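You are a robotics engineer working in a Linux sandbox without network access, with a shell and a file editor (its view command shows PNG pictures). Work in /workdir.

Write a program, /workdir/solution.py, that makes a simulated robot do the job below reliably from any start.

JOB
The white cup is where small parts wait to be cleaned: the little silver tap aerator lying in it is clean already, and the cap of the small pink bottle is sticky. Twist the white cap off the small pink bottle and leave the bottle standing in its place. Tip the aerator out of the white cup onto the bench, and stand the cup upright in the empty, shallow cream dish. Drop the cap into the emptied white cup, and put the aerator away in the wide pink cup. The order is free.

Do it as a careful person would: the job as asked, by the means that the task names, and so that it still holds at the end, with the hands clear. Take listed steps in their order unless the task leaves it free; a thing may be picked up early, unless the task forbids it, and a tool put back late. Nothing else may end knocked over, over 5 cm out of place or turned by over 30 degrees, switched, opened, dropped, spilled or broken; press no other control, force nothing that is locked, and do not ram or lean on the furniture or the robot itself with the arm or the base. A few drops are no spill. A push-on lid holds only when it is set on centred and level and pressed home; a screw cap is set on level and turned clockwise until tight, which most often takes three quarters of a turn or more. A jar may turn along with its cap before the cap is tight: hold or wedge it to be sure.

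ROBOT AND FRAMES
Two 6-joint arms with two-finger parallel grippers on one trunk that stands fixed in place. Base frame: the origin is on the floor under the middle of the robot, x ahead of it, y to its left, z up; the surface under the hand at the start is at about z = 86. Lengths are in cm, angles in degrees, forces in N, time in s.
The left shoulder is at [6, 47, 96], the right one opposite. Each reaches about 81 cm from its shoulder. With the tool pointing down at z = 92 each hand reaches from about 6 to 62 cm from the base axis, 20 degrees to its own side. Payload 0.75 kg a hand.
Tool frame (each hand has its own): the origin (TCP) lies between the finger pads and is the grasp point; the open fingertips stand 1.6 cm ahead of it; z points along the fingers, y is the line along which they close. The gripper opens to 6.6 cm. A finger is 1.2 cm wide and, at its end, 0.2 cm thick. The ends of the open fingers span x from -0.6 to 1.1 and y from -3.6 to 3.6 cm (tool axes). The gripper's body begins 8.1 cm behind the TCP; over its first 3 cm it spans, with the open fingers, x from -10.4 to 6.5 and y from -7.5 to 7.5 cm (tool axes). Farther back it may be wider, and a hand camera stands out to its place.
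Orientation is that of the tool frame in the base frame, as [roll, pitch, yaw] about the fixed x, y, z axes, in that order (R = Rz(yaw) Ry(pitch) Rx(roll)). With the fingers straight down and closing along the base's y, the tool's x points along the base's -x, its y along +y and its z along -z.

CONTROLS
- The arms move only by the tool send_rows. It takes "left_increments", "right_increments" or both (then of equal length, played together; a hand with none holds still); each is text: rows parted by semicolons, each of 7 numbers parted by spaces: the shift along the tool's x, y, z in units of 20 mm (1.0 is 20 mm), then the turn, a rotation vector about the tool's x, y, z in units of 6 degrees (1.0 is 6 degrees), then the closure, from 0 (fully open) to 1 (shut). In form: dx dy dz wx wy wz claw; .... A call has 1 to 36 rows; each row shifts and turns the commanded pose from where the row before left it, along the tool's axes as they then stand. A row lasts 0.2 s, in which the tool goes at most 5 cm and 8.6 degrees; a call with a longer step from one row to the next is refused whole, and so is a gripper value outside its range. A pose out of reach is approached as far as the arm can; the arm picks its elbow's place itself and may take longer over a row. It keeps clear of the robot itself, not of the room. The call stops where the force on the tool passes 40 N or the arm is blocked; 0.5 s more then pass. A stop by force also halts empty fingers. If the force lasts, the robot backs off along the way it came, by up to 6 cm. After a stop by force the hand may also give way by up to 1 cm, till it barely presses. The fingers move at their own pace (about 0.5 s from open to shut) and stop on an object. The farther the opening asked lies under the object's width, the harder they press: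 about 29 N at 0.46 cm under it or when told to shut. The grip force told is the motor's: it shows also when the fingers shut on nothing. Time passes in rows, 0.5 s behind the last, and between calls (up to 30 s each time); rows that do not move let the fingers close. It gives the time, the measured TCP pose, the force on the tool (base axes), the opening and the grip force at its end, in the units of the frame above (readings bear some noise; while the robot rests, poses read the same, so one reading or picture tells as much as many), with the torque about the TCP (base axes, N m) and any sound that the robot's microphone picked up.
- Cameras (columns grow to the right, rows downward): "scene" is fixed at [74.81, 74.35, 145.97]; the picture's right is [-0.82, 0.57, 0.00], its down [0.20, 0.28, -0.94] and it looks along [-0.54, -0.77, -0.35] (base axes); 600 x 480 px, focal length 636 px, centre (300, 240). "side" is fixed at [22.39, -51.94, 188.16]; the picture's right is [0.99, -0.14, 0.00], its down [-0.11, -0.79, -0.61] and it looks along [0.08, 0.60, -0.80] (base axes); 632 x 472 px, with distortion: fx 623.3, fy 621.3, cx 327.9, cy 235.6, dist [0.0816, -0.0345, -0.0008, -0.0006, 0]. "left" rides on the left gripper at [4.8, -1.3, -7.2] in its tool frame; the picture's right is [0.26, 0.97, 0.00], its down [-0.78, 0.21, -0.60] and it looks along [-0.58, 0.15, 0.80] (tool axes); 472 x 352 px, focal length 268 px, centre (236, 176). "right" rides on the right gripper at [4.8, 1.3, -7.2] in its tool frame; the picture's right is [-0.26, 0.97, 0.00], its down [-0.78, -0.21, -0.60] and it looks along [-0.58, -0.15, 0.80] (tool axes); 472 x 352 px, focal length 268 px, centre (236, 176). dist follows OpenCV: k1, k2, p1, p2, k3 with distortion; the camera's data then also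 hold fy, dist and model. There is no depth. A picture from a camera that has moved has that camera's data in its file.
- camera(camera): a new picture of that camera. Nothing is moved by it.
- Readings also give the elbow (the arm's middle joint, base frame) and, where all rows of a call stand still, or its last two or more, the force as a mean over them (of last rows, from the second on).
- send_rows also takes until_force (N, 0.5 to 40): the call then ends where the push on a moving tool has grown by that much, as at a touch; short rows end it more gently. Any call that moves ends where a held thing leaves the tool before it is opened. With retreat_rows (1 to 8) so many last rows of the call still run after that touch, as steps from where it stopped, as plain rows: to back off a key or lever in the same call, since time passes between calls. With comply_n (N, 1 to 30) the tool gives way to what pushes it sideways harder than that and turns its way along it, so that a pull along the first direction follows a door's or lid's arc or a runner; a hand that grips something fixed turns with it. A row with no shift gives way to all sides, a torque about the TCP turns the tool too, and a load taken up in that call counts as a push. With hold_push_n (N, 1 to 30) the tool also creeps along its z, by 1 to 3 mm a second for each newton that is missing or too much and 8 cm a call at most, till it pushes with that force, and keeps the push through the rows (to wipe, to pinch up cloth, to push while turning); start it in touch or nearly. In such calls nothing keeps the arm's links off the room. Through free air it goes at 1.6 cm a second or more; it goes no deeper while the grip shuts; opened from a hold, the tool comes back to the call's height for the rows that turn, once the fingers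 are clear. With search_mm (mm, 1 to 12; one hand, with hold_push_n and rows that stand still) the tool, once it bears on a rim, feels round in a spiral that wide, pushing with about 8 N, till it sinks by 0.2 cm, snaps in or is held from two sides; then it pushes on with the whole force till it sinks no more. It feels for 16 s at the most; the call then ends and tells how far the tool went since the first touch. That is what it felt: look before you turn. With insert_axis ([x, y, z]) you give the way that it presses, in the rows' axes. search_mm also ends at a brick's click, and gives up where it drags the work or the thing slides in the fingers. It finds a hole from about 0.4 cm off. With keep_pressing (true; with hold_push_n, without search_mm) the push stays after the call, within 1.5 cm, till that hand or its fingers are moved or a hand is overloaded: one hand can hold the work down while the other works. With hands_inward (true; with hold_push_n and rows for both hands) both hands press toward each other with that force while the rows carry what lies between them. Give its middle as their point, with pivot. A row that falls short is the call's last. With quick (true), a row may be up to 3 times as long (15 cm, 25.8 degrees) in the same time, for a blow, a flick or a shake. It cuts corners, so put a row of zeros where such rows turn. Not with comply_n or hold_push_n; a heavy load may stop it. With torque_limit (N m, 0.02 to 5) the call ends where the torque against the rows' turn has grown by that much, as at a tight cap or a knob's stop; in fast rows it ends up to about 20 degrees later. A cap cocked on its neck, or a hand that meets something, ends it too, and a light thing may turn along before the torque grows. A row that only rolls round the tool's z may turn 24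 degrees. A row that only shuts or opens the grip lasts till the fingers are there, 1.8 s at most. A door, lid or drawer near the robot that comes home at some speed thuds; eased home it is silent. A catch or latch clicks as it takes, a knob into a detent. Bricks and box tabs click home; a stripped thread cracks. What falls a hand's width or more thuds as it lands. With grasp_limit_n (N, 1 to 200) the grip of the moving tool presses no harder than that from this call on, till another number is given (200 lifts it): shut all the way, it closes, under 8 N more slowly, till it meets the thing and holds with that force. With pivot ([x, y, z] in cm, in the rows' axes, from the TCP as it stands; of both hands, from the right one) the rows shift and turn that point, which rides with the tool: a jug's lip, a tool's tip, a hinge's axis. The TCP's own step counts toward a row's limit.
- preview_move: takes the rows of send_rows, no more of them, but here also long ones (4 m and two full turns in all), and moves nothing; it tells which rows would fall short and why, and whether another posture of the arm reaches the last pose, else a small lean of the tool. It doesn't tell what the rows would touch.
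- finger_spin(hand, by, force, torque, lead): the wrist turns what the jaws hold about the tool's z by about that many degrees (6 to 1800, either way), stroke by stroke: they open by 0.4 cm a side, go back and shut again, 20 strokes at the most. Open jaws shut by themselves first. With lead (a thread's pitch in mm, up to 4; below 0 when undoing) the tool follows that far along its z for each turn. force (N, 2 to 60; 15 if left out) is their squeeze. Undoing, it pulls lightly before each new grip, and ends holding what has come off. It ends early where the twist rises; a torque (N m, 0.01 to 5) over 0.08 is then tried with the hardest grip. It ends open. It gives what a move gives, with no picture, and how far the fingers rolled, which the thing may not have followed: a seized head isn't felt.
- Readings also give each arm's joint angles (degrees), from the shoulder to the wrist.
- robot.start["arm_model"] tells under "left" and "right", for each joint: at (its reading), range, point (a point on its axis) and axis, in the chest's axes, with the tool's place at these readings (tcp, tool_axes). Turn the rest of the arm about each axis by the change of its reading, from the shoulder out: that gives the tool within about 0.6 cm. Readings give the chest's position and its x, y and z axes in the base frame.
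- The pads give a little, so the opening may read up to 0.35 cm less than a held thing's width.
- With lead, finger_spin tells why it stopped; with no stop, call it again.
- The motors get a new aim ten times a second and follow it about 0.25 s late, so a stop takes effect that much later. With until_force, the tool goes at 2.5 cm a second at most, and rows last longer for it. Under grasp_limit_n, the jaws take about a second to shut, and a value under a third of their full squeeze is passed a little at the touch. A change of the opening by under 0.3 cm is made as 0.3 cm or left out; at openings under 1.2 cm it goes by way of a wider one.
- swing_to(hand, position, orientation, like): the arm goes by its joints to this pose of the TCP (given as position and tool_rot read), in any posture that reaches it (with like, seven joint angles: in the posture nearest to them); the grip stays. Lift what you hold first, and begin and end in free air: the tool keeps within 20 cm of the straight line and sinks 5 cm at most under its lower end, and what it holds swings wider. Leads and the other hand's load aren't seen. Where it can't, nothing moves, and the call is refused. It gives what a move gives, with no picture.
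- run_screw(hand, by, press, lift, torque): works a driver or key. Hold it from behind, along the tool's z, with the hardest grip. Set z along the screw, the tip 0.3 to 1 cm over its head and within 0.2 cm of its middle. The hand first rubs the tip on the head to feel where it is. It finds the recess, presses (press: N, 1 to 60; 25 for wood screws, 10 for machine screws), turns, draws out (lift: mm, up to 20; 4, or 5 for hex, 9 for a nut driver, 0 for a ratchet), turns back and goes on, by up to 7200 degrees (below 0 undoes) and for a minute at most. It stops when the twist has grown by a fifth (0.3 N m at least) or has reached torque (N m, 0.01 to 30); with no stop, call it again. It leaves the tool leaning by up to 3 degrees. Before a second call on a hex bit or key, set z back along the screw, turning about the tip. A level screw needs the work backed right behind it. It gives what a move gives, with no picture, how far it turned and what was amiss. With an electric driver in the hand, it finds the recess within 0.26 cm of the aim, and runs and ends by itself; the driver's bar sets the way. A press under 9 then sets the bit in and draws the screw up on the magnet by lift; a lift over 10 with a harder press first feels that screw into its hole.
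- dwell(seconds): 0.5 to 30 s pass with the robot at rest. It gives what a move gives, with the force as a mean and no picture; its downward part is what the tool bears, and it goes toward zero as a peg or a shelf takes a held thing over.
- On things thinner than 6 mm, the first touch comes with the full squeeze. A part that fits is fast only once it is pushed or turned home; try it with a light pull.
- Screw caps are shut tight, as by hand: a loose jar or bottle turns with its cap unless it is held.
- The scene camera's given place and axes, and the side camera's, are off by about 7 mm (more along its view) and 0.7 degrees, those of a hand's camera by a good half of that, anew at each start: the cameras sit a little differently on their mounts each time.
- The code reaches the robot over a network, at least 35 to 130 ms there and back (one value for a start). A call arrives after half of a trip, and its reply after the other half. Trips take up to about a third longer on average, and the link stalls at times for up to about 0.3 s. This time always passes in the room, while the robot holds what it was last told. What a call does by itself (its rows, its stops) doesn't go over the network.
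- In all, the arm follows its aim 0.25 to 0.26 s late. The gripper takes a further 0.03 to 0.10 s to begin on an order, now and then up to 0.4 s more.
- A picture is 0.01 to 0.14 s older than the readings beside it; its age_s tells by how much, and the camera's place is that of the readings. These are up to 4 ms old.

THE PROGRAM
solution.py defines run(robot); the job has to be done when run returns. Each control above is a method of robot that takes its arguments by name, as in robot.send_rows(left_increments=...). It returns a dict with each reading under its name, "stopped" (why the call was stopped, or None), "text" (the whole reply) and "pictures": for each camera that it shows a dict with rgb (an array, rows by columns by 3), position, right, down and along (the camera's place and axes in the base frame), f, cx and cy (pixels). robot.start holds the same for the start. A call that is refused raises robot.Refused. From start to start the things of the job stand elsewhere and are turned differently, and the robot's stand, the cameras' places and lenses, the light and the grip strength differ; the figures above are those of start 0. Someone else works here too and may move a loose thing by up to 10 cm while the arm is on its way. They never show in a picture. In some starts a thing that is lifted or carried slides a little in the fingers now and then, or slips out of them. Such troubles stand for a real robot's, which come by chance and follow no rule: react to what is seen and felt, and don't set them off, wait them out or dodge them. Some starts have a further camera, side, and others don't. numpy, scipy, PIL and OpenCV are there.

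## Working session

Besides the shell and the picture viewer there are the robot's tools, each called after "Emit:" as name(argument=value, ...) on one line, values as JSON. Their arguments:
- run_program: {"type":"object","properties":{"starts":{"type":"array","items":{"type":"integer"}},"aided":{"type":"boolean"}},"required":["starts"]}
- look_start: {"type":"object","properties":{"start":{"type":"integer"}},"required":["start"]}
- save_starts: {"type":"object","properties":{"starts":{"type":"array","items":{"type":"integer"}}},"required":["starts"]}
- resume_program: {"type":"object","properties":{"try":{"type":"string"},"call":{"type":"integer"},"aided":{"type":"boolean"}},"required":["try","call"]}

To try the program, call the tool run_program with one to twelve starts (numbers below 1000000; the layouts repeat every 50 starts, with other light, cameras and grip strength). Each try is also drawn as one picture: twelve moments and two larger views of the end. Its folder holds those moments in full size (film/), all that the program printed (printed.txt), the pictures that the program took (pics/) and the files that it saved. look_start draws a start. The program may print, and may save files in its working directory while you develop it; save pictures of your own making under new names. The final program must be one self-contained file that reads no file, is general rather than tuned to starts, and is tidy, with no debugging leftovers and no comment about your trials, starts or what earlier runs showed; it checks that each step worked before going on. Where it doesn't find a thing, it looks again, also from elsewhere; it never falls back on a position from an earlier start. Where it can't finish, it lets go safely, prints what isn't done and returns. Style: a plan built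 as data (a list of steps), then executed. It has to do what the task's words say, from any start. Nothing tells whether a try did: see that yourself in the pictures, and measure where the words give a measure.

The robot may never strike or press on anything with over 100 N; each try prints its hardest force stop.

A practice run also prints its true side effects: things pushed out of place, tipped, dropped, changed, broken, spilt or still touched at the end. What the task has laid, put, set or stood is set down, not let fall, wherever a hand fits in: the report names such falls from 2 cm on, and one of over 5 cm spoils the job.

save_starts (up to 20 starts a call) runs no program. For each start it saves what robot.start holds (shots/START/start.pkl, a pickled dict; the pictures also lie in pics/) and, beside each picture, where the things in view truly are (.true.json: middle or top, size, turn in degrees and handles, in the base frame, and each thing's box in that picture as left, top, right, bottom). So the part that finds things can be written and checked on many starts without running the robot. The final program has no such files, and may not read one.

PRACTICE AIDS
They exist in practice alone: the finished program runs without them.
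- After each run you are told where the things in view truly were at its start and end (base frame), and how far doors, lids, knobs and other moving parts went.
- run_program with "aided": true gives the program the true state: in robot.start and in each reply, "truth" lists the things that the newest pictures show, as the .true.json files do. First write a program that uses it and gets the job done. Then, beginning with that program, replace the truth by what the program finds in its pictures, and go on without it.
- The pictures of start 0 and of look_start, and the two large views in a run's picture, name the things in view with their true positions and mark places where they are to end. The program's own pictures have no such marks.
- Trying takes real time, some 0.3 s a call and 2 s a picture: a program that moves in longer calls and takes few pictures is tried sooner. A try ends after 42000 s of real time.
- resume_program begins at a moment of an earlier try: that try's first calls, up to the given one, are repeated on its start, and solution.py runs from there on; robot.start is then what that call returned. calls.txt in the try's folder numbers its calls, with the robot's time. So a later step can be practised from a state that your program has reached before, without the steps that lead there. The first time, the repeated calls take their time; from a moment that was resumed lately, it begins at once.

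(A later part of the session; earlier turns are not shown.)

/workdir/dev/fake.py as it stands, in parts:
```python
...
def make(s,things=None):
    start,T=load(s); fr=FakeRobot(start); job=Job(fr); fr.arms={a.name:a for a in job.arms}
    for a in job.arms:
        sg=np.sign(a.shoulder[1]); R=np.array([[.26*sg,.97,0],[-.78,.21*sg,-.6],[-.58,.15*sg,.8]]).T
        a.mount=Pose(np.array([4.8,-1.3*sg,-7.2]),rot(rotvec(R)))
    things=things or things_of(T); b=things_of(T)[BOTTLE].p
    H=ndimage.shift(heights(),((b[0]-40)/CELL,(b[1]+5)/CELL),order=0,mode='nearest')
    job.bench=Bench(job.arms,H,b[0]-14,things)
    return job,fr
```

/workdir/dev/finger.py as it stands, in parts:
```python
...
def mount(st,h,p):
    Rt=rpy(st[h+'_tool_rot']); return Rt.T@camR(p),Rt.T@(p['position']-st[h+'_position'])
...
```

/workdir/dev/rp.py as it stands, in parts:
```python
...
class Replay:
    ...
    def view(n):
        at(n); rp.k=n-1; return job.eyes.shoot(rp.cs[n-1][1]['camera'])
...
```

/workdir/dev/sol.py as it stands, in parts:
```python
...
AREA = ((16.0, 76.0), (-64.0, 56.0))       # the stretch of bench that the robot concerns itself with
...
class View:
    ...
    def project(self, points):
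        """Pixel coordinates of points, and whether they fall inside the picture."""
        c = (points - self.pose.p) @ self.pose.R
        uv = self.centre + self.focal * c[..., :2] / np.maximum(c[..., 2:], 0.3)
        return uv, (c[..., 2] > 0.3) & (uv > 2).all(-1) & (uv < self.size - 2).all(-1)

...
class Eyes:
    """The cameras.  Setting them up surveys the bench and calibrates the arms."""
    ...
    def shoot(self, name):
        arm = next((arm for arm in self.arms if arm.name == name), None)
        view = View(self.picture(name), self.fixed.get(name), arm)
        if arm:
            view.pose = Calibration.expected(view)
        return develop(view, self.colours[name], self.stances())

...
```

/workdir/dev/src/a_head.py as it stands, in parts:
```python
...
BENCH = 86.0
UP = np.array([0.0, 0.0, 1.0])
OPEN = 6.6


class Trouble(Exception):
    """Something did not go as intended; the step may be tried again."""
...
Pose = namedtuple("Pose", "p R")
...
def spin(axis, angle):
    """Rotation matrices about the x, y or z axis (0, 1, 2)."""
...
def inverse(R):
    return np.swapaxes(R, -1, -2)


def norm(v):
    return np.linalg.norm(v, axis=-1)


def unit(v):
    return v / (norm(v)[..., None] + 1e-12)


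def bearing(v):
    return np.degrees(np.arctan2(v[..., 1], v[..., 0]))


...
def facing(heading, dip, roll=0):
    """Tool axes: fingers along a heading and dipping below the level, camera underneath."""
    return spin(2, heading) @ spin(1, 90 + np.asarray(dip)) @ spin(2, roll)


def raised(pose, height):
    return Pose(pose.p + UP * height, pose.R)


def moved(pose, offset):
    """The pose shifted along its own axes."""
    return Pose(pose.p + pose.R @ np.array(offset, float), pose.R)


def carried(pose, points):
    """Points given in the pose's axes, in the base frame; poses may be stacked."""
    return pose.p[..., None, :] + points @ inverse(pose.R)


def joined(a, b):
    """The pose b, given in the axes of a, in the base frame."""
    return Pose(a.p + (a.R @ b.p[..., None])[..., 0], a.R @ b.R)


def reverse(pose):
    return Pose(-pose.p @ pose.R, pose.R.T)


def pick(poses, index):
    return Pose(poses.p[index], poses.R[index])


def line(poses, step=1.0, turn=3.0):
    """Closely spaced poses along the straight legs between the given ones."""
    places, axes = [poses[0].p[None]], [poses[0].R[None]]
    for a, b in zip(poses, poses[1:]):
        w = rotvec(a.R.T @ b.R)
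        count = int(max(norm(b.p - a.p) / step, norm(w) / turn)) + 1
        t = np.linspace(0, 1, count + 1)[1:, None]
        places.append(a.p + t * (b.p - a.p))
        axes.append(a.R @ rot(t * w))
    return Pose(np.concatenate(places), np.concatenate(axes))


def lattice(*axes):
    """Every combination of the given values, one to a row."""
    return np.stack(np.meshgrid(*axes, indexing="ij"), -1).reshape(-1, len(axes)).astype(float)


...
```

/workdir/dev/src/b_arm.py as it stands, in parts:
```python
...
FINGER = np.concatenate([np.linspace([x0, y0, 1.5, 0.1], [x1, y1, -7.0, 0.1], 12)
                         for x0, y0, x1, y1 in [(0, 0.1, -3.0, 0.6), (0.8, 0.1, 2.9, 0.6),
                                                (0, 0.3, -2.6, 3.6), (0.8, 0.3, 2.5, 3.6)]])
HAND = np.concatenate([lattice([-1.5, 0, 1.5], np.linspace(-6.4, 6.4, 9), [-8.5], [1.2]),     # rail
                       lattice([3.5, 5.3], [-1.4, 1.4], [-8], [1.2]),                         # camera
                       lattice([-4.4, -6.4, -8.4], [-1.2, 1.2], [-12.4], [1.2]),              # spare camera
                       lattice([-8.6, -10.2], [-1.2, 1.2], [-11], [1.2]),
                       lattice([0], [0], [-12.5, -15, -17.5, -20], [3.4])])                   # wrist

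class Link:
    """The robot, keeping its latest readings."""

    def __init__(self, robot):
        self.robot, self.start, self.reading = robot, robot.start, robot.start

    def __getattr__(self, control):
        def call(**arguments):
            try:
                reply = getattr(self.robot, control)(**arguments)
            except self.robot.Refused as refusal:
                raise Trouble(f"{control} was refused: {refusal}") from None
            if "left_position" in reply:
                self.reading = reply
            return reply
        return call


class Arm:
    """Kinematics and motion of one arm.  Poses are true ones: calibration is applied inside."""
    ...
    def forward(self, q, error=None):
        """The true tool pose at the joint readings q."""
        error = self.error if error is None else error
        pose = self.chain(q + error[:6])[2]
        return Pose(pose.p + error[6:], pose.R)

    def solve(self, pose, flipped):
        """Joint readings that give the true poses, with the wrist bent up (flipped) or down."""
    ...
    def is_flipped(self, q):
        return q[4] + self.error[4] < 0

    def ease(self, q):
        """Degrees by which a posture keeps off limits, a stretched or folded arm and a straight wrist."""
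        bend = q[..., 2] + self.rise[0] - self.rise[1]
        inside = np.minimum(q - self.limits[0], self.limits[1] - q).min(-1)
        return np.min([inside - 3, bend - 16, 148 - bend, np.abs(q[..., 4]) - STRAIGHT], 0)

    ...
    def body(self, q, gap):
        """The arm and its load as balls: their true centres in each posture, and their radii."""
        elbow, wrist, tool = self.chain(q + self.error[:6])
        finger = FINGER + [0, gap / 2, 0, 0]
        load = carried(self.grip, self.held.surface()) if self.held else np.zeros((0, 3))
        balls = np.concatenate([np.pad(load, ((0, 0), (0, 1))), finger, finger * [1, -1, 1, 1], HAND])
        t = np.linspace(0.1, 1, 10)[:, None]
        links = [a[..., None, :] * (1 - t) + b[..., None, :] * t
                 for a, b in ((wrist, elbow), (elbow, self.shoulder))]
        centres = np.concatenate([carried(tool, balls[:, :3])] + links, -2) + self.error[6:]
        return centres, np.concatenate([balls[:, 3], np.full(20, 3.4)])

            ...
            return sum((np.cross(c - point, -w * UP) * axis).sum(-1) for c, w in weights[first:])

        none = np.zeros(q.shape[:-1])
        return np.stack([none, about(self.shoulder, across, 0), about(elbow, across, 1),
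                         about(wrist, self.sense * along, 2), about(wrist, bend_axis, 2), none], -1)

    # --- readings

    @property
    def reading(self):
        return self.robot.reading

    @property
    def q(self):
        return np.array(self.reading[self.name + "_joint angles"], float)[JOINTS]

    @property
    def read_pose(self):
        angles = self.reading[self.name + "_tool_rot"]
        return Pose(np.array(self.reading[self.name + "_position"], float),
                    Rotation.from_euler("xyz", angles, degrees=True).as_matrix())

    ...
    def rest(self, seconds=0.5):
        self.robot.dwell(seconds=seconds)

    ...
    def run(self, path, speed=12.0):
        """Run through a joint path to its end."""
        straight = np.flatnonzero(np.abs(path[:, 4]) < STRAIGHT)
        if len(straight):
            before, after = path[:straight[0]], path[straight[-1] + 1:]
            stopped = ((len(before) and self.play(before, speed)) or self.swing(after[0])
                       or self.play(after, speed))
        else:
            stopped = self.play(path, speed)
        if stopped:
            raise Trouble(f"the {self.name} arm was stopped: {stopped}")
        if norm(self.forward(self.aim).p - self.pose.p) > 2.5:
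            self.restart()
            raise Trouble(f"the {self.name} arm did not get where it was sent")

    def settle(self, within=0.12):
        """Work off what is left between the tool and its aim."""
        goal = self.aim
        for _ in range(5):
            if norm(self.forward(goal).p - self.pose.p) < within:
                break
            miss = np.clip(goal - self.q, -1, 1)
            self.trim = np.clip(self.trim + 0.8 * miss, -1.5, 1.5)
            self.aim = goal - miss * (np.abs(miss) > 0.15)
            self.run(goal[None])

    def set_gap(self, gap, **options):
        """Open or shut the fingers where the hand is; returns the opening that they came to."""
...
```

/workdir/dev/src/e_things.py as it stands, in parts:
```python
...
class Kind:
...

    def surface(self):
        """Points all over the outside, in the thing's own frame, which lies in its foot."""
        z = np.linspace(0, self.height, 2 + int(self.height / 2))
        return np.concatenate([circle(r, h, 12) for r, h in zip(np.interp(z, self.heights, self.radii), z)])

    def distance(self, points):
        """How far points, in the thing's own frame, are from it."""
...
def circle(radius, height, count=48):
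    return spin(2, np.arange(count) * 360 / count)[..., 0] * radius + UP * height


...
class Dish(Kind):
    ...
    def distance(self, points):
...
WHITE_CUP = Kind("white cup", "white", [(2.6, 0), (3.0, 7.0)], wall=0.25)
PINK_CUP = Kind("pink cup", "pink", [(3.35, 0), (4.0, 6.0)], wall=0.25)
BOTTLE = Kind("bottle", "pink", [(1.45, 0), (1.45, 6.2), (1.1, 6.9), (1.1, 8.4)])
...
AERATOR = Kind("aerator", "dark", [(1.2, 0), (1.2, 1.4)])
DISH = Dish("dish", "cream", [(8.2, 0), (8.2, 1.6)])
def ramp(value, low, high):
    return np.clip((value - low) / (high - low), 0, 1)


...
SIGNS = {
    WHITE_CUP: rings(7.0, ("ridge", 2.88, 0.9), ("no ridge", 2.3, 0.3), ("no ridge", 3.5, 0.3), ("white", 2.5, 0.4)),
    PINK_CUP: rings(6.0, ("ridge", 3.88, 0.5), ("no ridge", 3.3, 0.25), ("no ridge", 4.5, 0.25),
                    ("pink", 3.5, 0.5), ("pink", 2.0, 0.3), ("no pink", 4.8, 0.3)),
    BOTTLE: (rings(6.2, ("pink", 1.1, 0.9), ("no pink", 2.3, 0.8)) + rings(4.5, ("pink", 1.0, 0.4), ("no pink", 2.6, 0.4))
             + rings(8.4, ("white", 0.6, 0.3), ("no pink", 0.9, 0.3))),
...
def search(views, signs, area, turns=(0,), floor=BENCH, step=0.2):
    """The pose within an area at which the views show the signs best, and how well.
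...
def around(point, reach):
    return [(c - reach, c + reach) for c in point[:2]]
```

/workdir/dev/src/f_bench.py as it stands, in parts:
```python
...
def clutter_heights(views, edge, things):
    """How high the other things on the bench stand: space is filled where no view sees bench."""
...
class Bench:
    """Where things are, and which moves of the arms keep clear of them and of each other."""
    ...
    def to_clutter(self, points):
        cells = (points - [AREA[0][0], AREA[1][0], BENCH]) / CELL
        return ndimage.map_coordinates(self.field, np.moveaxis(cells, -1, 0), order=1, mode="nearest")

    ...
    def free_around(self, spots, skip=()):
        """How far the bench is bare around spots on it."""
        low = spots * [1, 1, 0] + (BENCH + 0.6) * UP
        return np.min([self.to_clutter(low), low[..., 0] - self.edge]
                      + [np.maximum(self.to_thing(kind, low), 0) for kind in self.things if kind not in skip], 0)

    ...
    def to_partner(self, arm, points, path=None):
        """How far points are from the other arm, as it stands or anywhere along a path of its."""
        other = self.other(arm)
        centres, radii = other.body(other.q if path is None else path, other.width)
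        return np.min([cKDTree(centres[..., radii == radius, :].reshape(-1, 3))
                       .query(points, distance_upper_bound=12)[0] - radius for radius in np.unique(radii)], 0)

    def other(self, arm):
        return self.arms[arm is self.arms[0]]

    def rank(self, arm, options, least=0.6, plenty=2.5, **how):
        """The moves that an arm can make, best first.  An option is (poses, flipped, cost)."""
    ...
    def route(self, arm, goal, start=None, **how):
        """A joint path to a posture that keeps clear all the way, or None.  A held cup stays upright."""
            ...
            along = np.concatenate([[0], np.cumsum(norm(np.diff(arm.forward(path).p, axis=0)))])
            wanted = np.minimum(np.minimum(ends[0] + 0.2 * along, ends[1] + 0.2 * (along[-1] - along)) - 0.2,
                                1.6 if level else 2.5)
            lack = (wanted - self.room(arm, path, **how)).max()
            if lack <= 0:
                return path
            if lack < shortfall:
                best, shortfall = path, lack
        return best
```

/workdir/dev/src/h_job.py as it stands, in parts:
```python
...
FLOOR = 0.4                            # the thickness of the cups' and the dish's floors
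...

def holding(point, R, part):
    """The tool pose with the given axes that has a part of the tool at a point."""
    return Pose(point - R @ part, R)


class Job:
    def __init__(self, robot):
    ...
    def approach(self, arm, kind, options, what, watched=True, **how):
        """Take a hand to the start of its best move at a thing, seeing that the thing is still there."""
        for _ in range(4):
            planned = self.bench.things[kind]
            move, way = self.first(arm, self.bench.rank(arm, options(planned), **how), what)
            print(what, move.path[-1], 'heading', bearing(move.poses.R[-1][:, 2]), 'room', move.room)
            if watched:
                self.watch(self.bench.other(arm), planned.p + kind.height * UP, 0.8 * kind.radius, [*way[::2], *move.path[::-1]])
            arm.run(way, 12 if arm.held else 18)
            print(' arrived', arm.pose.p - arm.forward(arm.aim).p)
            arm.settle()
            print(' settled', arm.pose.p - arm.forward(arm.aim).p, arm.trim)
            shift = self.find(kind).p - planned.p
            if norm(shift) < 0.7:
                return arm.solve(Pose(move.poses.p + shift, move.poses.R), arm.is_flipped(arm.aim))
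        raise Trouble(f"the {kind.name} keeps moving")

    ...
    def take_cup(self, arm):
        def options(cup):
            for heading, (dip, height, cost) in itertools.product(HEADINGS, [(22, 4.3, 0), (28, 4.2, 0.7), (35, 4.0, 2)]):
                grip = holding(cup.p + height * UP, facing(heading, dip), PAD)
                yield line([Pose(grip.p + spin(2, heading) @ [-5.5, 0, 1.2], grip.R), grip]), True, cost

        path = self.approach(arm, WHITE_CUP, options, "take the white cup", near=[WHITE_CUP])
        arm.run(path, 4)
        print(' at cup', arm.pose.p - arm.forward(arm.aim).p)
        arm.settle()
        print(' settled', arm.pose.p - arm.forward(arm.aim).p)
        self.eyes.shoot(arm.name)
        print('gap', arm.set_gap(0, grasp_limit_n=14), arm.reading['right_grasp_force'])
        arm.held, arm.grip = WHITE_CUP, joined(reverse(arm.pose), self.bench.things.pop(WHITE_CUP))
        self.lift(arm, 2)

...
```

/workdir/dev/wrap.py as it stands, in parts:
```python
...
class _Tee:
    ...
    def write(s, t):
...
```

View /workdir/view/a.png

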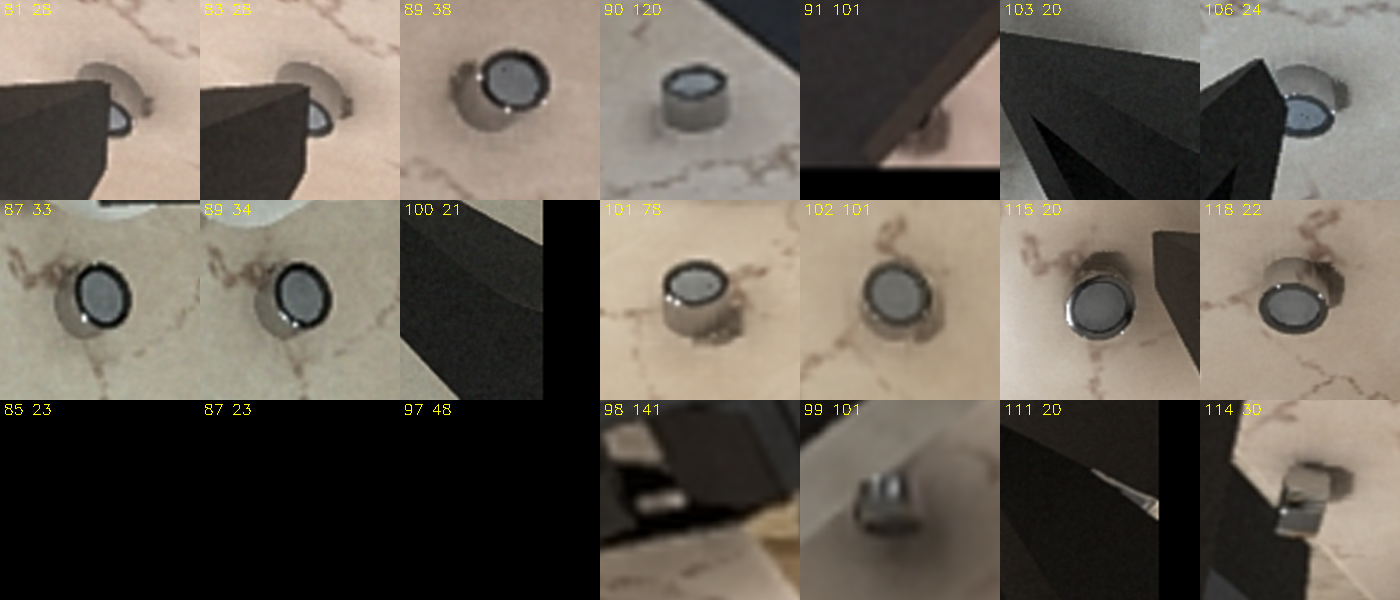

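```bash
cd /workdir/dev; python3 - <<'EOF'
s=open('src/f_bench.py').read()
s=s.replace('''        return best

''','''        return best
''') if s.endswith('\n\n') else s
s=s.rstrip('\n')+'''

    def plan(self, arm, options, what, partner=None, **how):
        """The best move that an arm has a clear way to, and that way."""
        for move in self.rank(arm, options, partner=partner, **how)[:15]:
            way = self.route(arm, move.path[0], partner=partner)
            if way is not None:
                return move, way
        raise Trouble(f"the {arm.name} hand has no room to {what}")

    def park(self, *arms):
        """Send hands to where they began, in whichever order there is a way."""
        for arm in arms + arms:
            if np.abs(arm.aim - arm.home).max() > 1:
                way = self.route(arm, arm.home)
                if way is not None:
                    arm.travel(way)
        if any(np.abs(arm.aim - arm.home).max() > 1 for arm in arms):
            raise Trouble("a hand has no clear way back")


'''
open('src/f_bench.py','w').write(s)

s=open('src/b_arm.py').read()
s=s.replace('''    def settle(self, within=0.12):''','''    def travel(self, path):
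        self.run(path, 10 if self.held else 18)

    def straight(self, goal, speed=4.0):
        """Move along a straight line to a pose."""
        self.run(self.solve(line([self.target, goal]), self.is_flipped(self.aim)), speed)

    def settle(self, within=0.12):''')
s=s.replace('''    @property
    def width(self):''','''    @property
    def target(self):
        return self.forward(self.aim)

    @property
    def width(self):''')
s=s.replace("norm(self.forward(self.aim).p - self.pose.p) > 2.5","norm(self.target.p - self.pose.p) > 2.5")
open('src/b_arm.py','w').write(s)

s=open('src/a_head.py').read()
s=s.replace('''def carried(pose''','''def holding(point, R, part):
    """The tool pose with the given axes that has a part of the tool at a point."""
    return Pose(point - R @ np.array(part, float), R)


def carried(pose''')
s=s.replace('''def line(poses''','''def chained(*parts):
    return Pose(*map(np.concatenate, zip(*parts)))


def line(poses''')
open('src/a_head.py','w').write(s)

s=open('src/e_things.py').read()
s=s.replace('''    def surface(self):
        """Points all over''','''    def middle(self, pose):
        return pose.p + pose.R[:, 2] * self.height / 2

    def surface(self):
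        """Points all over''')
open('src/e_things.py','w').write(s)
EOF
rm src/h_job.py
cat > src/h_scout.py <<'EOF'
HEADINGS = range(-180, 180, 10)
VANTAGES = [(50, 0), (62, 0), (75, 0), (88, 0), (100, 0), (25, 160), (25, -160), (45, 160), (45, -160)]   # dip, roll


class Scout:
    """Finds things, and keeps the bench's record of them up to date."""

    def __init__(self, robot, arms):
        self.arms = arms
        self.eyes = Eyes(robot, arms)
        things = {kind: self.locate(kind, self.eyes.survey, AREA)[0] for kind in (WHITE_CUP, PINK_CUP, BOTTLE, DISH)}
        heights = clutter_heights(self.eyes.survey, self.eyes.edge, things)
        self.bench = Bench(arms, heights, self.eyes.edge, things)

    def locate(self, kind, views, area, floor=BENCH):
        """Where in an area some views show a thing best, and how well."""
        pose, score = search(views, SIGNS[kind], area, range(0, 180, 4) if kind is DISH else [0], floor)
        if kind is not DISH:
            pose, score = search(views, SIGNS[kind], around(pose.p, 0.4), [0], floor, 0.04)
        return pose, score

    def watch(self, arm, point, radius, coming=None, besides=()):
        """Put a hand where its camera sees what is around a point.

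        It keeps clear of the other arm's coming postures, the first of which is the one to see past."""
        sight = unit(arm.mount.R @ np.array([0, -0.4, 1]))
        targets = point + circle(radius, 0.5, 8)

        def options():
            for heading, (dip, roll), far in itertools.product(HEADINGS, VANTAGES, (26, 34, 42, 50, 58)):
                pose = holding(point, facing(heading, dip, roll), arm.mount.p + far * sight)
                back = -pose.R @ sight
                if arm.ease(arm.solve(pose, False)) > 0 and all(back @ unit(eye - point) < 0.85 for eye in besides):
                    rays = np.linspace(targets, point + far * back, 30)[1:]
                    clear = np.minimum(self.bench.to_clutter(rays),
                                       self.bench.to_partner(arm, rays, None if coming is None else coming[0]))
                    seen = (clear.min(0) > 0.5).mean()
                    if seen > 0.3:
                        yield pick(pose, None), False, far / 20 + 2 * (1 - back[2]) - 4 * seen

        for move in self.bench.rank(arm, options(), least=3, plenty=5, partner=coming)[:15]:
            way = self.bench.route(arm, move.path[0])
            if way is not None:
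                arm.travel(way)
                return True
        return False

    def shots(self, point):
        """New pictures from the cameras that have a point in view."""
        self.arms[0].rest()
        views = []
        for name, lens in self.eyes.lenses.items():
            pose = joined(lens.arm.pose, lens.arm.mount) if lens.arm else lens.pose
            there = joined(lens.pose, joined(reverse(pose), Pose(point, pose.R))).p
            if lens.project(there)[1] and unit(pose.p - point)[2] > 0.25:
                views.append(self.eyes.shoot(name))
        return views

    def find(self, kind):
        last = self.bench.things[kind]
        views = self.shots(last.p + kind.height * UP)
        pose, score = self.locate(kind, views, around(last.p, 12), last.p[2])
        self.bench.things[kind] = pose
        return pose


EOF
cat > src/i_job.py <<'EOF'
# ----------------------------------------------------------------------------- the work

PAD = np.array([0.3, 0.0, 0.3])        # where the fingers take the cup, in the tool frame
TIP = np.array([0.4, 0.0, 1.6])        # the middle between the fingertips
LEANS = (0, 15, -15, 30, -30, 42)      # of a hand that works from above, about the line it closes along
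PITCH = 0.3                            # by which a cap rises in a turn


def from_above(heading, lean):
    return facing(heading, 90 - lean)


def backed_off(pose, back, up):
    """The pose drawn back along its heading and raised."""
    return Pose(pose.p + spin(2, bearing(pose.R[:, 2])) @ [-back, 0, up], pose.R)


class Job:
    def __init__(self, robot):
        self.robot = Link(robot)
        self.left, self.right = self.arms = [Arm(self.robot, name) for name in ("left", "right")]

    def survey(self):
        self.scout = Scout(self.robot, self.arms)
        self.bench, self.things = self.scout.bench, self.scout.bench.things

    # --- what the steps have in common

    def set_out(self, arm, options, what, focus, radius, **how):
        """Take a hand to the start of its best move; the other one, if free, goes to watch."""
        helper = self.bench.other(arm)
        free = helper.gap == OPEN
        move, way = self.bench.plan(arm, options, what, partner=helper.home if free else None, **how)
        coming = np.concatenate([move.path[::2], move.path[-1:], way[::2]])
        if free and not self.scout.watch(helper, focus(move), radius, coming):
            self.bench.park(helper)
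        arm.travel(way)
        return move

    def approach(self, arm, kind, options, what, **how):
        """Set out for a move at a thing and see that it is still there.  Returns the move's poses."""
        for _ in range(4):
            planned = self.things[kind]
            top = kind.middle(planned) + kind.height / 2 * UP
            move = self.set_out(arm, options(planned), what, lambda move: top, 0.8 * kind.radius, **how)
            arm.settle()
            found = self.scout.find(kind)
            shift = kind.middle(found) - kind.middle(planned)
            if norm(shift) < 0.7 and abs(found.R[:, 2] @ planned.R[:, 2]) > 0.9:
                return Pose(move.poses.p + shift, move.poses.R)
        raise Trouble(f"the {kind.name} keeps moving")

    def grasp(self, arm, kind, force):
        """Shut the fingers on a thing, and check by their opening that it is between them."""
        width = arm.set_gap(0, grasp_limit_n=force)
        if not min(2 * kind.radii.min(), kind.height) - 0.5 < width < 2 * kind.radius + 0.5:
            raise Trouble(f"the {arm.name} hand missed the {kind.name}")

    def take(self, arm, kind, force):
        self.grasp(arm, kind, force)
        arm.held, arm.grip = kind, joined(reverse(arm.pose), self.things.pop(kind))

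    def let_go(self, arm, gap):
        self.things[arm.held] = joined(arm.pose, arm.grip)
        arm.held = None
        arm.set_gap(gap)

    # --- the white cup

    def take_cup(self):
        arm = self.right

        def options(cup):
            for heading, (dip, height, cost) in itertools.product(HEADINGS, [(22, 4.3, 0), (28, 4.2, 0.7), (35, 4, 2)]):
                grip = holding(cup.p + height * UP, facing(heading, dip), PAD)
                yield line([backed_off(grip, 5.5, 1.2), grip]), True, cost

        arm.trace(self.approach(arm, WHITE_CUP, options, "take the white cup", near=[WHITE_CUP]))
        arm.settle()
        self.take(arm, WHITE_CUP, 14)
        arm.straight(raised(arm.target, 2))

    def tipping(self, dip, sense):
        """Poses, heading along x, that roll the held cup over with its lip low above the origin."""
        grip = self.right.grip
        rolls = np.linspace(0, 165, 56)
        R = facing(0, np.interp(rolls, [0, 60], [np.degrees(np.arcsin(-grip.R[2, 2])), dip]), sense * rolls)
        tilt = np.degrees(np.arccos(np.clip((R @ grip.R)[:, 2, 2], -1, 1)))
        rims = [circle(radius, height) for radius, height in zip(WHITE_CUP.radii, WHITE_CUP.heights)]
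        cup = carried(grip, np.concatenate(rims)) @ inverse(R)
        balls = hand_balls(self.right.width)
        hand = (balls[:, :3] @ inverse(R))[..., 2] - balls[:, 3]
        height = np.maximum(0.2 - cup[..., 2].min(1), 0.45 - hand.min(1)) + 1.5 * ramp(tilt, 95, 70)
        sliding = np.argmin(np.abs(tilt - 108))
        lip = cup[sliding, cup[sliding, :, 2].argmin()]
        return Pose(height[:, None] * UP - lip * [1, 1, 0], R), sliding, height[sliding] + lip[2]

    def tip_out(self):
        arm = self.right
        if arm.held is not WHITE_CUP:
            self.take_cup()
        spots = lattice(np.arange(24, 56, 2.5), np.arange(-44, 20, 2.5), [BENCH])
        free = self.bench.free_around(spots)
        worth = np.minimum(free, 8) / 2 + np.minimum(spots[:, 0] - self.bench.edge, 16) / 3 - norm(spots - arm.pose.p) / 40
        best = [k for k in np.argsort(-worth) if free[k] > 3.5][:30]
        rolls = [self.tipping(dip, sense) for dip in (31, 36) for sense in (1, -1)]

        def options():
            for k, heading, (poses, sliding, drop) in itertools.product(best, HEADINGS[::2], rolls):
                poses = joined(Pose(spots[k], spin(2, heading)), poses)
                out = unit((poses.R[sliding] @ arm.grip.R)[:, 2] * [1, 1, 0])
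                run_out = self.bench.free_around(spots[k] + np.arange(2, 9, 2)[:, None] * out)
                yield poses, True, 3 * drop - worth[k] - np.minimum(run_out, 5).mean() / 2 - out[0]

        def lip(move):
            cup = joined(pick(move.poses, -10), arm.grip)
            return (cup.p + cup.R[:, 2] * WHITE_CUP.height) * [1, 1, 0] + BENCH * UP

        move = self.set_out(arm, options(), "tip the white cup", lip, 4)
        slow = np.argmax((move.poses.R @ arm.grip.R)[:, 2, 2] < np.cos(np.radians(95)))
        arm.run(move.path[:slow], 4)
        arm.settle()
        arm.rest(1.5)
        arm.run(move.path[slow:], 0.5)
        arm.rest(1.5)
        away = 3.5 * UP - 2 * (arm.target.R @ arm.grip.R)[:, 2] * [1, 1, 0]
        arm.straight(Pose(arm.target.p + away, arm.target.R), 1.5)
        arm.trace(Pose(move.poses.p[::-1] + away, move.poses.R[::-1]), 8)
        self.things[AERATOR] = Pose(lip(move), np.eye(3))
        self.scout.find(AERATOR)

    def stand_cup(self):
        arm = self.right
        if arm.held is not WHITE_CUP:
            self.take_cup()

        def options(dish):
            for heading in HEADINGS:
                place = joined(Pose(dish.p + FLOOR * UP, spin(2, heading)), reverse(arm.grip))
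                yield line([raised(place, 3.5), place]), True, 0

        arm.trace(self.approach(arm, DISH, options, "stand the white cup in the dish", near=[DISH]), 2.5)
        self.let_go(arm, OPEN)
        self.things[WHITE_CUP] = Pose(self.things[WHITE_CUP].p * [1, 1, 0] + (BENCH + FLOOR) * UP, np.eye(3))
        arm.straight(backed_off(arm.target, 5, 2))
        self.scout.find(WHITE_CUP)

    # --- small things

    def pinches(self, kind, pose):
        """Ways to come down on a small thing, which lies on a face or on its side."""
        middle, axis = kind.middle(pose), pose.R[:, 2]
        flat = abs(axis[2]) > 0.7
        height = kind.height / 2 if flat else kind.radius
        for heading, lean in itertools.product(HEADINGS if flat else bearing(axis) + np.arange(4) * 90, LEANS):
            R = from_above(heading, lean)
            depth = (height - 0.25 - 0.5 * np.sin(np.radians(abs(lean)))) / -R[2, 2]
            grip = holding(middle, R, TIP - [0, 0, depth])
            yield line([moved(grip, [0, 0, -5]), grip]), False, abs(lean) / 20 + (not flat) * abs(R[:, 0] @ axis)

    def pick_up(self, arm, kind):
        gap = 2 * kind.radius + 1.8
        poses = self.approach(arm, kind, lambda pose: self.pinches(kind, pose), f"pick up the {kind.name}",
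                              near=[kind], gap=gap)
        arm.set_gap(gap)
        arm.trace(pick(poses, slice(-1)))
        arm.settle()
        arm.trace(pick(poses, slice(-1, None)), 2)
        self.take(arm, kind, 15)
        arm.straight(raised(arm.target, 3))

    def dips(self, arm, kind, cup, pose):
        """Ways to reach into a cup with a small thing, each as deep as the fingers fit."""
        finger = hand_balls(arm.width + 0.6 if arm.held else 3)[:2 * len(FINGER), :3]
        points = np.concatenate([finger, carried(arm.grip, kind.surface()) if arm.held else [TIP + 0.3 * UP]])
        rim, depths = pose.p + cup.height * UP, np.arange(-3.5, cup.height, 0.2)
        for lean in LEANS:
            R = from_above(0, lean)
            inside = (points - TIP + depths[:, None, None] * UP) @ R.T + cup.height * UP
            depth = depths[np.argmax(cup.distance(inside).min(1) < 0.25) - 1]
            for heading in HEADINGS:
                R = from_above(heading, lean)
                yield (line([holding(rim, R, TIP - [0, 0, d]) for d in (-3.5, depth)]), False,
                       abs(lean) / 20 + depth * R[2, 2] / 2)

    def put_in(self, arm, cup):
        kind = arm.held
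        poses = self.approach(arm, cup, lambda pose: self.dips(arm, kind, cup, pose), f"reach into the {cup.name}",
                              near=[cup])
        arm.trace(poses, 3)
        self.let_go(arm, arm.width + 0.8)
        arm.rest()
        arm.trace(pick(poses, slice(None, None, -1)))
        arm.set_gap(OPEN)
        del self.things[kind]
        self.scout.find(cup)

    def hand_over(self, arm):
        """Set a small thing down where the other hand can pick it up."""
        kind, taker = arm.held, self.bench.other(arm)
        load = joined(arm.target, arm.grip)
        middle = kind.middle(load)
        height = kind.height / 2 if abs(load.R[2, 2]) > 0.7 else kind.radius
        spots = lattice(np.arange(22, 46, 1.5), np.arange(-12, 12.1, 1.5), [BENCH])
        free = self.bench.free_around(spots)
        far = np.max([norm(spots - one.shoulder) for one in self.arms], 0)
        worth = np.minimum(free, 6) - np.maximum(far - 54, 0) / 3

        def options():
            for k, heading in itertools.product(np.argsort(-worth)[:12], HEADINGS):
                turn = spin(2, heading)
                place = Pose(spots[k] + (height + 0.05) * UP + turn @ (arm.target.p - middle), turn @ arm.target.R)
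                yield line([raised(place, 4), place]), False, -worth[k]

        move = self.set_out(arm, options(), f"set down the {kind.name}", lambda move: move.poses.p[-1], 2)
        arm.run(move.path[:-1], 4)
        arm.settle()
        arm.run(move.path[-1:], 2)
        self.let_go(arm, arm.width + 1)
        arm.straight(moved(arm.target, [0, 0, -5]))
        arm.set_gap(OPEN)
        self.scout.find(kind)

    def bring(self, kind, cup):
        """Get a small thing into a cup, by way of the bench if no one hand reaches both."""
        def can(arm, options, **how):
            return bool(self.bench.rank(arm, options, partner=self.bench.other(arm).home, **how))

        def reaches(arm):
            return can(arm, self.dips(arm, kind, cup, self.things[cup]), near=[cup])

        for _ in range(2):
            arm = next((arm for arm in self.arms if arm.held is kind), None)
            if arm is None:
                arm = max(self.arms, key=lambda arm: (
                    can(arm, self.pinches(kind, self.things[kind]), near=[kind], gap=4.2), reaches(arm),
                    -norm(self.things[kind].p - arm.shoulder)))
                self.pick_up(arm, kind)
            if reaches(arm):
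                return self.put_in(arm, cup)
            self.hand_over(arm)
        raise Trouble(f"no hand gets the {kind.name} to the {cup.name}")

    # --- the bottle

    def hold_bottle(self):
        def options(bottle):
            for heading, (dip, cost) in itertools.product(range(-90, 41, 5), [(12, 0), (16, 0.5), (22, 1.5)]):
                grip = holding(bottle.p + 5.15 * UP, facing(heading, dip), [0.35, 0, 0.7])
                yield line([backed_off(grip, 3.5, 1.5), grip]), True, cost + abs(heading + 35) / 40

        self.left.trace(self.approach(self.left, BOTTLE, options, "hold the bottle", near=[BOTTLE]))
        self.left.settle()
        self.grasp(self.left, BOTTLE, 28)

    def strokes(self, bottle):
        """Ways to come down on the cap and turn it anticlockwise."""
        for sweep, lean, heading in itertools.product((90, 70, 50, 35), (0, 10, 20, 30, -10), HEADINGS):
            turned = np.arange(0, sweep + 1, 5)
            grip = bottle.p + (7.75 + PITCH * turned[:, None] / 360) * UP
            turn = holding(grip, from_above(heading + turned, lean), TIP - [0, 0, 0.5])
            yield chained(line([raised(pick(turn, 0), 3.5), pick(turn, 0)]), turn), False, abs(lean) / 25 - sweep / 60
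EOF
python3 - <<'EOF'
s=open('/workdir/dev/src/b_arm.py').read()
s=s.replace('''    def straight(self, goal, speed=4.0):
        """Move along a straight line to a pose."""
        self.run(self.solve(line([self.target, goal]), self.is_flipped(self.aim)), speed)
''','''    def trace(self, poses, speed=4.0):
        """Move through closely spaced poses."""
        self.run(self.solve(poses, self.is_flipped(self.aim)), speed)

    def straight(self, goal, speed=4.0):
        self.trace(line([self.target, goal]), speed)
''')
s=s.replace('''        finger = FINGER + [0, gap / 2, 0, 0]
        load = carried(self.grip, self.held.surface()) if self.held else np.zeros((0, 3))
        balls = np.concatenate([np.pad(load, ((0, 0), (0, 1))), finger, finger * [1, -1, 1, 1], HAND])
''','''        load = carried(self.grip, self.held.surface()) if self.held else np.zeros((0, 3))
        balls = np.concatenate([np.pad(load, ((0, 0), (0, 1))), hand_balls(gap)])
''')
s=s.replace('''class Link:''','''def hand_balls(gap):
    finger = FINGER + [0, gap / 2, 0, 0]
    return np.concatenate([finger, finger * [1, -1, 1, 1], HAND])


class Link:''')
open('/workdir/dev/src/b_arm.py','w').write(s)
s=open('/workdir/dev/src/a_head.py').read()
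s=s.replace("OPEN = 6.6\n","OPEN = 6.6\nFLOOR = 0.4          # the thickness of the cups' and the dish's floors\n")
open('/workdir/dev/src/a_head.py','w').write(s)
s=open('/workdir/dev/fake.py').read()
s=s.replace("    job.bench=Bench(job.arms,H,b[0]-14,things)\n","""    job.bench=Bench(job.arms,H,b[0]-14,things); job.things=things
    job.scout=Scout.__new__(Scout); job.scout.arms=job.arms; job.scout.bench=job.bench; job.scout.find=lambda kind,**k:things[kind]
""")
open('/workdir/dev/fake.py','w').write(s)
EOF
cat > t15.py <<'EOF'
from fake import *
# which left headings give which strokes
for s in (4,18,0,8):
    job,fr=make(s); L,R=job.arms; job.things[WHITE_CUP]=Pose(job.things[DISH].p+.4*UP,np.eye(3)); b=job.things[BOTTLE]
    print('---',s,b.p,job.things[PINK_CUP].p)
    fr.r['left_finger_gap']=2.9
    for h in (-65,-50,-35,-20,-5,10):
        grip=holding(b.p+5.15*UP,facing(h,12),[.35,0,.7]); out=[]
        for fl in (True,False):
            m=job.bench.rank(L,[(line([backed_off(grip,3.5,1.5),grip]),fl,0)],least=-9,near=[BOTTLE],gap=6.6)
            if m: out.append((fl,round(m[0].room,1),m[0].path[-1].round()));q=m[0].path[-1]
        if not out: print(h,'no'); continue
        ms=job.bench.rank(R,job.strokes(b),least=.3,near=[BOTTLE],gap=3.0,partner=q)
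        print(h,out,[(5*(len(m.path)-6),round(np.degrees(np.arcsin(m.poses.R[-1][2,0]))),round(m.room,2),m.path[5].round()) for m in ms[:1]],len(ms))
EOF
time python3 t15.py
```

```text
--- 4 [40.  0. 86.] [43.9 12.6 86. ]
-65 [(True, np.float64(-1.1), array([ 48.,  29., 113., -25., -42.,  15.])), (False, np.float64(-1.1), array([  48.,   29.,  113.,  155.,   42., -165.]))] [(70, -20, np.float64(1.83), array([55., 33., 64., -2., 62.,  5.]))] 71
-50 [(True, np.float64(-0.1), array([ 56.,  28., 114.,   9., -41.,  -6.]))] [(50, -20, np.float64(1.84), array([53., 33., 64.,  3., 62., -7.]))] 47
-35 [(True, np.float64(1.2), array([ 64.,  30., 110.,  42., -45., -26.])), (False, np.float64(1.2), array([  64.,   30.,  110., -138.,   45.,  154.]))] [(35, -20, np.float64(1.84), array([ 51.,  35.,  61.,  10.,  66., -32.]))] 36
-20 [(True, np.float64(1.2), array([ 69.,  35., 101.,  67., -54., -41.])), (False, np.float64(1.2), array([  69.,   35.,  101., -113.,   54.,  139.]))] [(35, -20, np.float64(1.84), array([ 50.,  37.,  58.,  14.,  70., -43.]))] 19
-5 [(True, np.float64(1.2), array([ 73.,  41.,  89.,  85., -65., -52.])), (False, np.float64(1.2), array([ 73.,  41.,  89., -95.,  65., 128.]))] [(35, -30, np.float64(1.62), array([ 47.,  32.,  70.,  24.,  57., -52.]))] 12
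10 [(True, np.float64(1.2), array([ 74.,  49.,  71.,  98., -79., -61.])), (False, np.float64(1.2), array([ 74.,  49.,  71., -82.,  79., 119.]))] [(50, -10, np.float64(0.43), array([56., 46., 40., -7., 87., 46.]))] 4
--- 18 [40.  0. 86.] [44.2  8.6 86. ]
-65 [(True, np.float64(-1.0), array([ 48.,  29., 113., -25., -42.,  15.])), (False, np.float64(-1.0), array([  48.,   29.,  113.,  155.,   42., -165.]))] [(70, -20, np.float64(1.84), array([55., 33., 64., -2., 62.,  5.]))] 72
-50 [(True, np.float64(-0.2), array([ 56.,  29., 114.,  10., -41.,  -6.]))] [(50, -20, np.float64(1.85), array([53., 33., 64.,  3., 62., -7.]))] 48
-35 [(True, np.float64(0.7), array([ 64.,  30., 110.,  42., -45., -26.])), (False, np.float64(0.7), array([  64.,   30.,  110., -138.,   45.,  154.]))] [(35, -20, np.float64(1.85), array([ 51.,  35.,  61.,  11.,  66., -32.]))] 37
-20 [(True, np.float64(1.2), array([ 69.,  35., 101.,  67., -54., -41.])), (False, np.float64(1.2), array([  69.,   35.,  101., -113.,   54.,  139.]))] [(35, -20, np.float64(1.85), array([ 50.,  37.,  58.,  14.,  70., -43.]))] 20
-5 [(True, np.float64(1.2), array([ 73.,  41.,  88.,  85., -65., -52.])), (False, np.float64(1.2), array([ 73.,  41.,  88., -95.,  65., 128.]))] [(35, -30, np.float64(1.62), array([ 47.,  32.,  71.,  24.,  57., -52.]))] 13
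10 [(True, np.float64(1.2), array([ 74.,  49.,  71.,  98., -79., -61.])), (False, np.float64(1.2), array([ 74.,  49.,  71., -82.,  79., 119.]))] [(50, -10, np.float64(0.43), array([56., 46., 40., -7., 87., 46.]))] 5
--- 0 [35.  0. 86.] [33.1 10.9 86. ]
-65 [(True, np.float64(-1.3), array([ 55.,  26., 120., -15., -44.,   9.])), (False, np.float64(-1.3), array([  55.,   26.,  120.,  165.,   44., -171.]))] [(90, 0, np.float64(1.85), array([ 58.,  43.,  45.,  -0.,  92., 168.]))] 191
-50 [(True, np.float64(-1.2), array([ 63.,  26., 120.,  18., -45., -11.])), (False, np.float64(-1.2), array([  63.,   26.,  120., -162.,   45.,  169.]))] [(90, 0, np.float64(1.82), array([ 58.,  43.,  45.,  -0.,  92., 148.]))] 171
-35 [(True, np.float64(-0.9), array([ 71.,  28., 115.,  48., -50., -28.])), (False, np.float64(-0.9), array([  71.,   28.,  115., -132.,   50.,  152.]))] [(90, 0, np.float64(1.85), array([ 58.,  43.,  44.,  -0.,  92., 138.]))] 163
-20 [(True, np.float64(-0.3), array([ 76.,  33., 105.,  72., -59., -41.])), (False, np.float64(-0.3), array([  76.,   33.,  105., -108.,   59.,  139.]))] [(90, 0, np.float64(1.82), array([ 58.,  44.,  44.,  -0.,  92., 118.]))] 145
-5 [(True, np.float64(1.2), array([ 79.,  39.,  92.,  89., -70., -50.])), (False, np.float64(1.2), array([ 79.,  39.,  92., -91.,  70., 130.]))] [(90, 0, np.float64(1.85), array([ 58.,  44.,  43.,  -0.,  93., 108.]))] 140
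10 [(True, np.float64(1.2), array([ 80.,  47.,  75., 100., -83., -58.])), (False, np.float64(1.2), array([ 80.,  47.,  75., -80.,  83., 122.]))] [(90, 0, np.float64(1.82), array([58., 45., 42., -0., 93., 88.]))] 121
--- 8 [ 40. -10.  86.] [44.8  0.  86. ]
-65 [(True, np.float64(-0.9), array([ 57.,  39.,  91., -17., -30.,  13.])), (False, np.float64(-0.9), array([  57.,   39.,   91.,  163.,   30., -167.]))] [(90, 0, np.float64(1.85), array([ 47.,  30.,  68.,  -0.,  82., 157.]))] 271
-50 [(True, np.float64(0.3), array([ 63.,  40.,  91.,  26., -31., -20.])), (False, np.float64(0.3), array([  63.,   40.,   91., -154.,   31.,  160.]))] [(90, 0, np.float64(1.82), array([ 47.,  30.,  68.,  -0.,  82., 137.]))] 262
-35 [(True, np.float64(1.2), array([ 69.,  43.,  84.,  59., -39., -44.])), (False, np.float64(1.2), array([  69.,   43.,   84., -121.,   39.,  136.]))] [(90, 0, np.float64(1.85), array([ 47.,  30.,  67.,  -0.,  82., 127.]))] 257
-20 [(True, np.float64(1.2), array([ 73.,  49.,  72.,  81., -52., -60.])), (False, np.float64(1.2), array([ 73.,  49.,  72., -99.,  52., 120.]))] [(90, 0, np.float64(1.82), array([ 47.,  31.,  67.,  -0.,  82., 107.]))] 238
-5 [(True, np.float64(1.2), array([ 76.,  59.,  51.,  95., -68., -73.])), (False, np.float64(1.2), array([ 76.,  59.,  51., -85.,  68., 107.]))] [(90, 0, np.float64(1.85), array([47., 31., 67., -0., 83., 97.]))] 232
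10 no
real	0m20.942s
user	0m20.869s
sys	0m0.190s
```

```bash
cd /workdir/dev; sed -i 's/(90, 70, 50, 35), (0, 10, 20, 30, -10), HEADINGS/(90, 70, 50, 35), (0, 10, -10, 20, -20, 30, -30), HEADINGS/' src/i_job.py
sed -i 's/least=.3,near/least=.7,plenty=1.0,near/; s/for s in (4,18,0,8)/for s in (4,0)/; s/for fl in (True,False)/for fl in (True,)/; s/np.degrees(np.arcsin(m.poses.R\[-1\]\[2,0\]))/-np.degrees(np.arcsin(m.poses.R[-1][2,0]))/' t15.py; python3 t15.py | sed 's/np.float64//g; s/array//g'
```

```text
--- 4 [40.  0. 86.] [43.9 12.6 86. ]
-65 [(True, (-1.1), ([ 48.,  29., 113., -25., -42.,  15.]))] [(70, 20, (1.57), ([56., 34., 64., -6., 63., 18.]))] 67
-50 [(True, (-0.1), ([ 56.,  28., 114.,   9., -41.,  -6.]))] [(70, 20, (1.12), ([55., 33., 64., -2., 62.,  5.]))] 52
-35 [(True, (1.2), ([ 64.,  30., 110.,  42., -45., -26.]))] [(50, -10, (1.0), ([ 53.,  41.,  50.,   3.,  80., 163.]))] 38
-20 [(True, (1.2), ([ 69.,  35., 101.,  67., -54., -41.]))] [(35, -20, (1.56), ([ 50.,  34.,  64.,  11.,  65., 147.]))] 22
-5 [(True, (1.2), ([ 73.,  41.,  89.,  85., -65., -52.]))] [(35, -20, (1.06), ([ 49.,  36.,  61.,  14.,  68., 136.]))] 9
10 [(True, (1.2), ([ 74.,  49.,  71.,  98., -79., -61.]))] [(35, -30, (1.51), ([ 45.,  34.,  67.,  27.,  63., 116.]))] 2
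--- 0 [35.  0. 86.] [33.1 10.9 86. ]
-65 [(True, (-1.3), ([ 55.,  26., 120., -15., -44.,   9.]))] [(90, 0, (1.35), ([ 58.,  43.,  45.,  -0.,  92., 158.]))] 156
-50 [(True, (-1.2), ([ 63.,  26., 120.,  18., -45., -11.]))] [(90, 0, (1.8), ([ 58.,  43.,  45.,  -0.,  92., 158.]))] 147
-35 [(True, (-0.9), ([ 71.,  28., 115.,  48., -50., -28.]))] [(90, 0, (1.34), ([ 58.,  43.,  45.,  -0.,  92., 148.]))] 124
-20 [(True, (-0.3), ([ 76.,  33., 105.,  72., -59., -41.]))] [(90, 0, (1.8), ([ 58.,  44.,  44.,  -0.,  92., 128.]))] 103
-5 [(True, (1.2), ([ 79.,  39.,  92.,  89., -70., -50.]))] [(90, 0, (1.34), ([ 58.,  44.,  44.,  -0.,  92., 118.]))] 71
10 [(True, (1.2), ([ 80.,  47.,  75., 100., -83., -58.]))] [(90, 0, (1.8), ([58., 44., 43., -0., 93., 98.]))] 57
```

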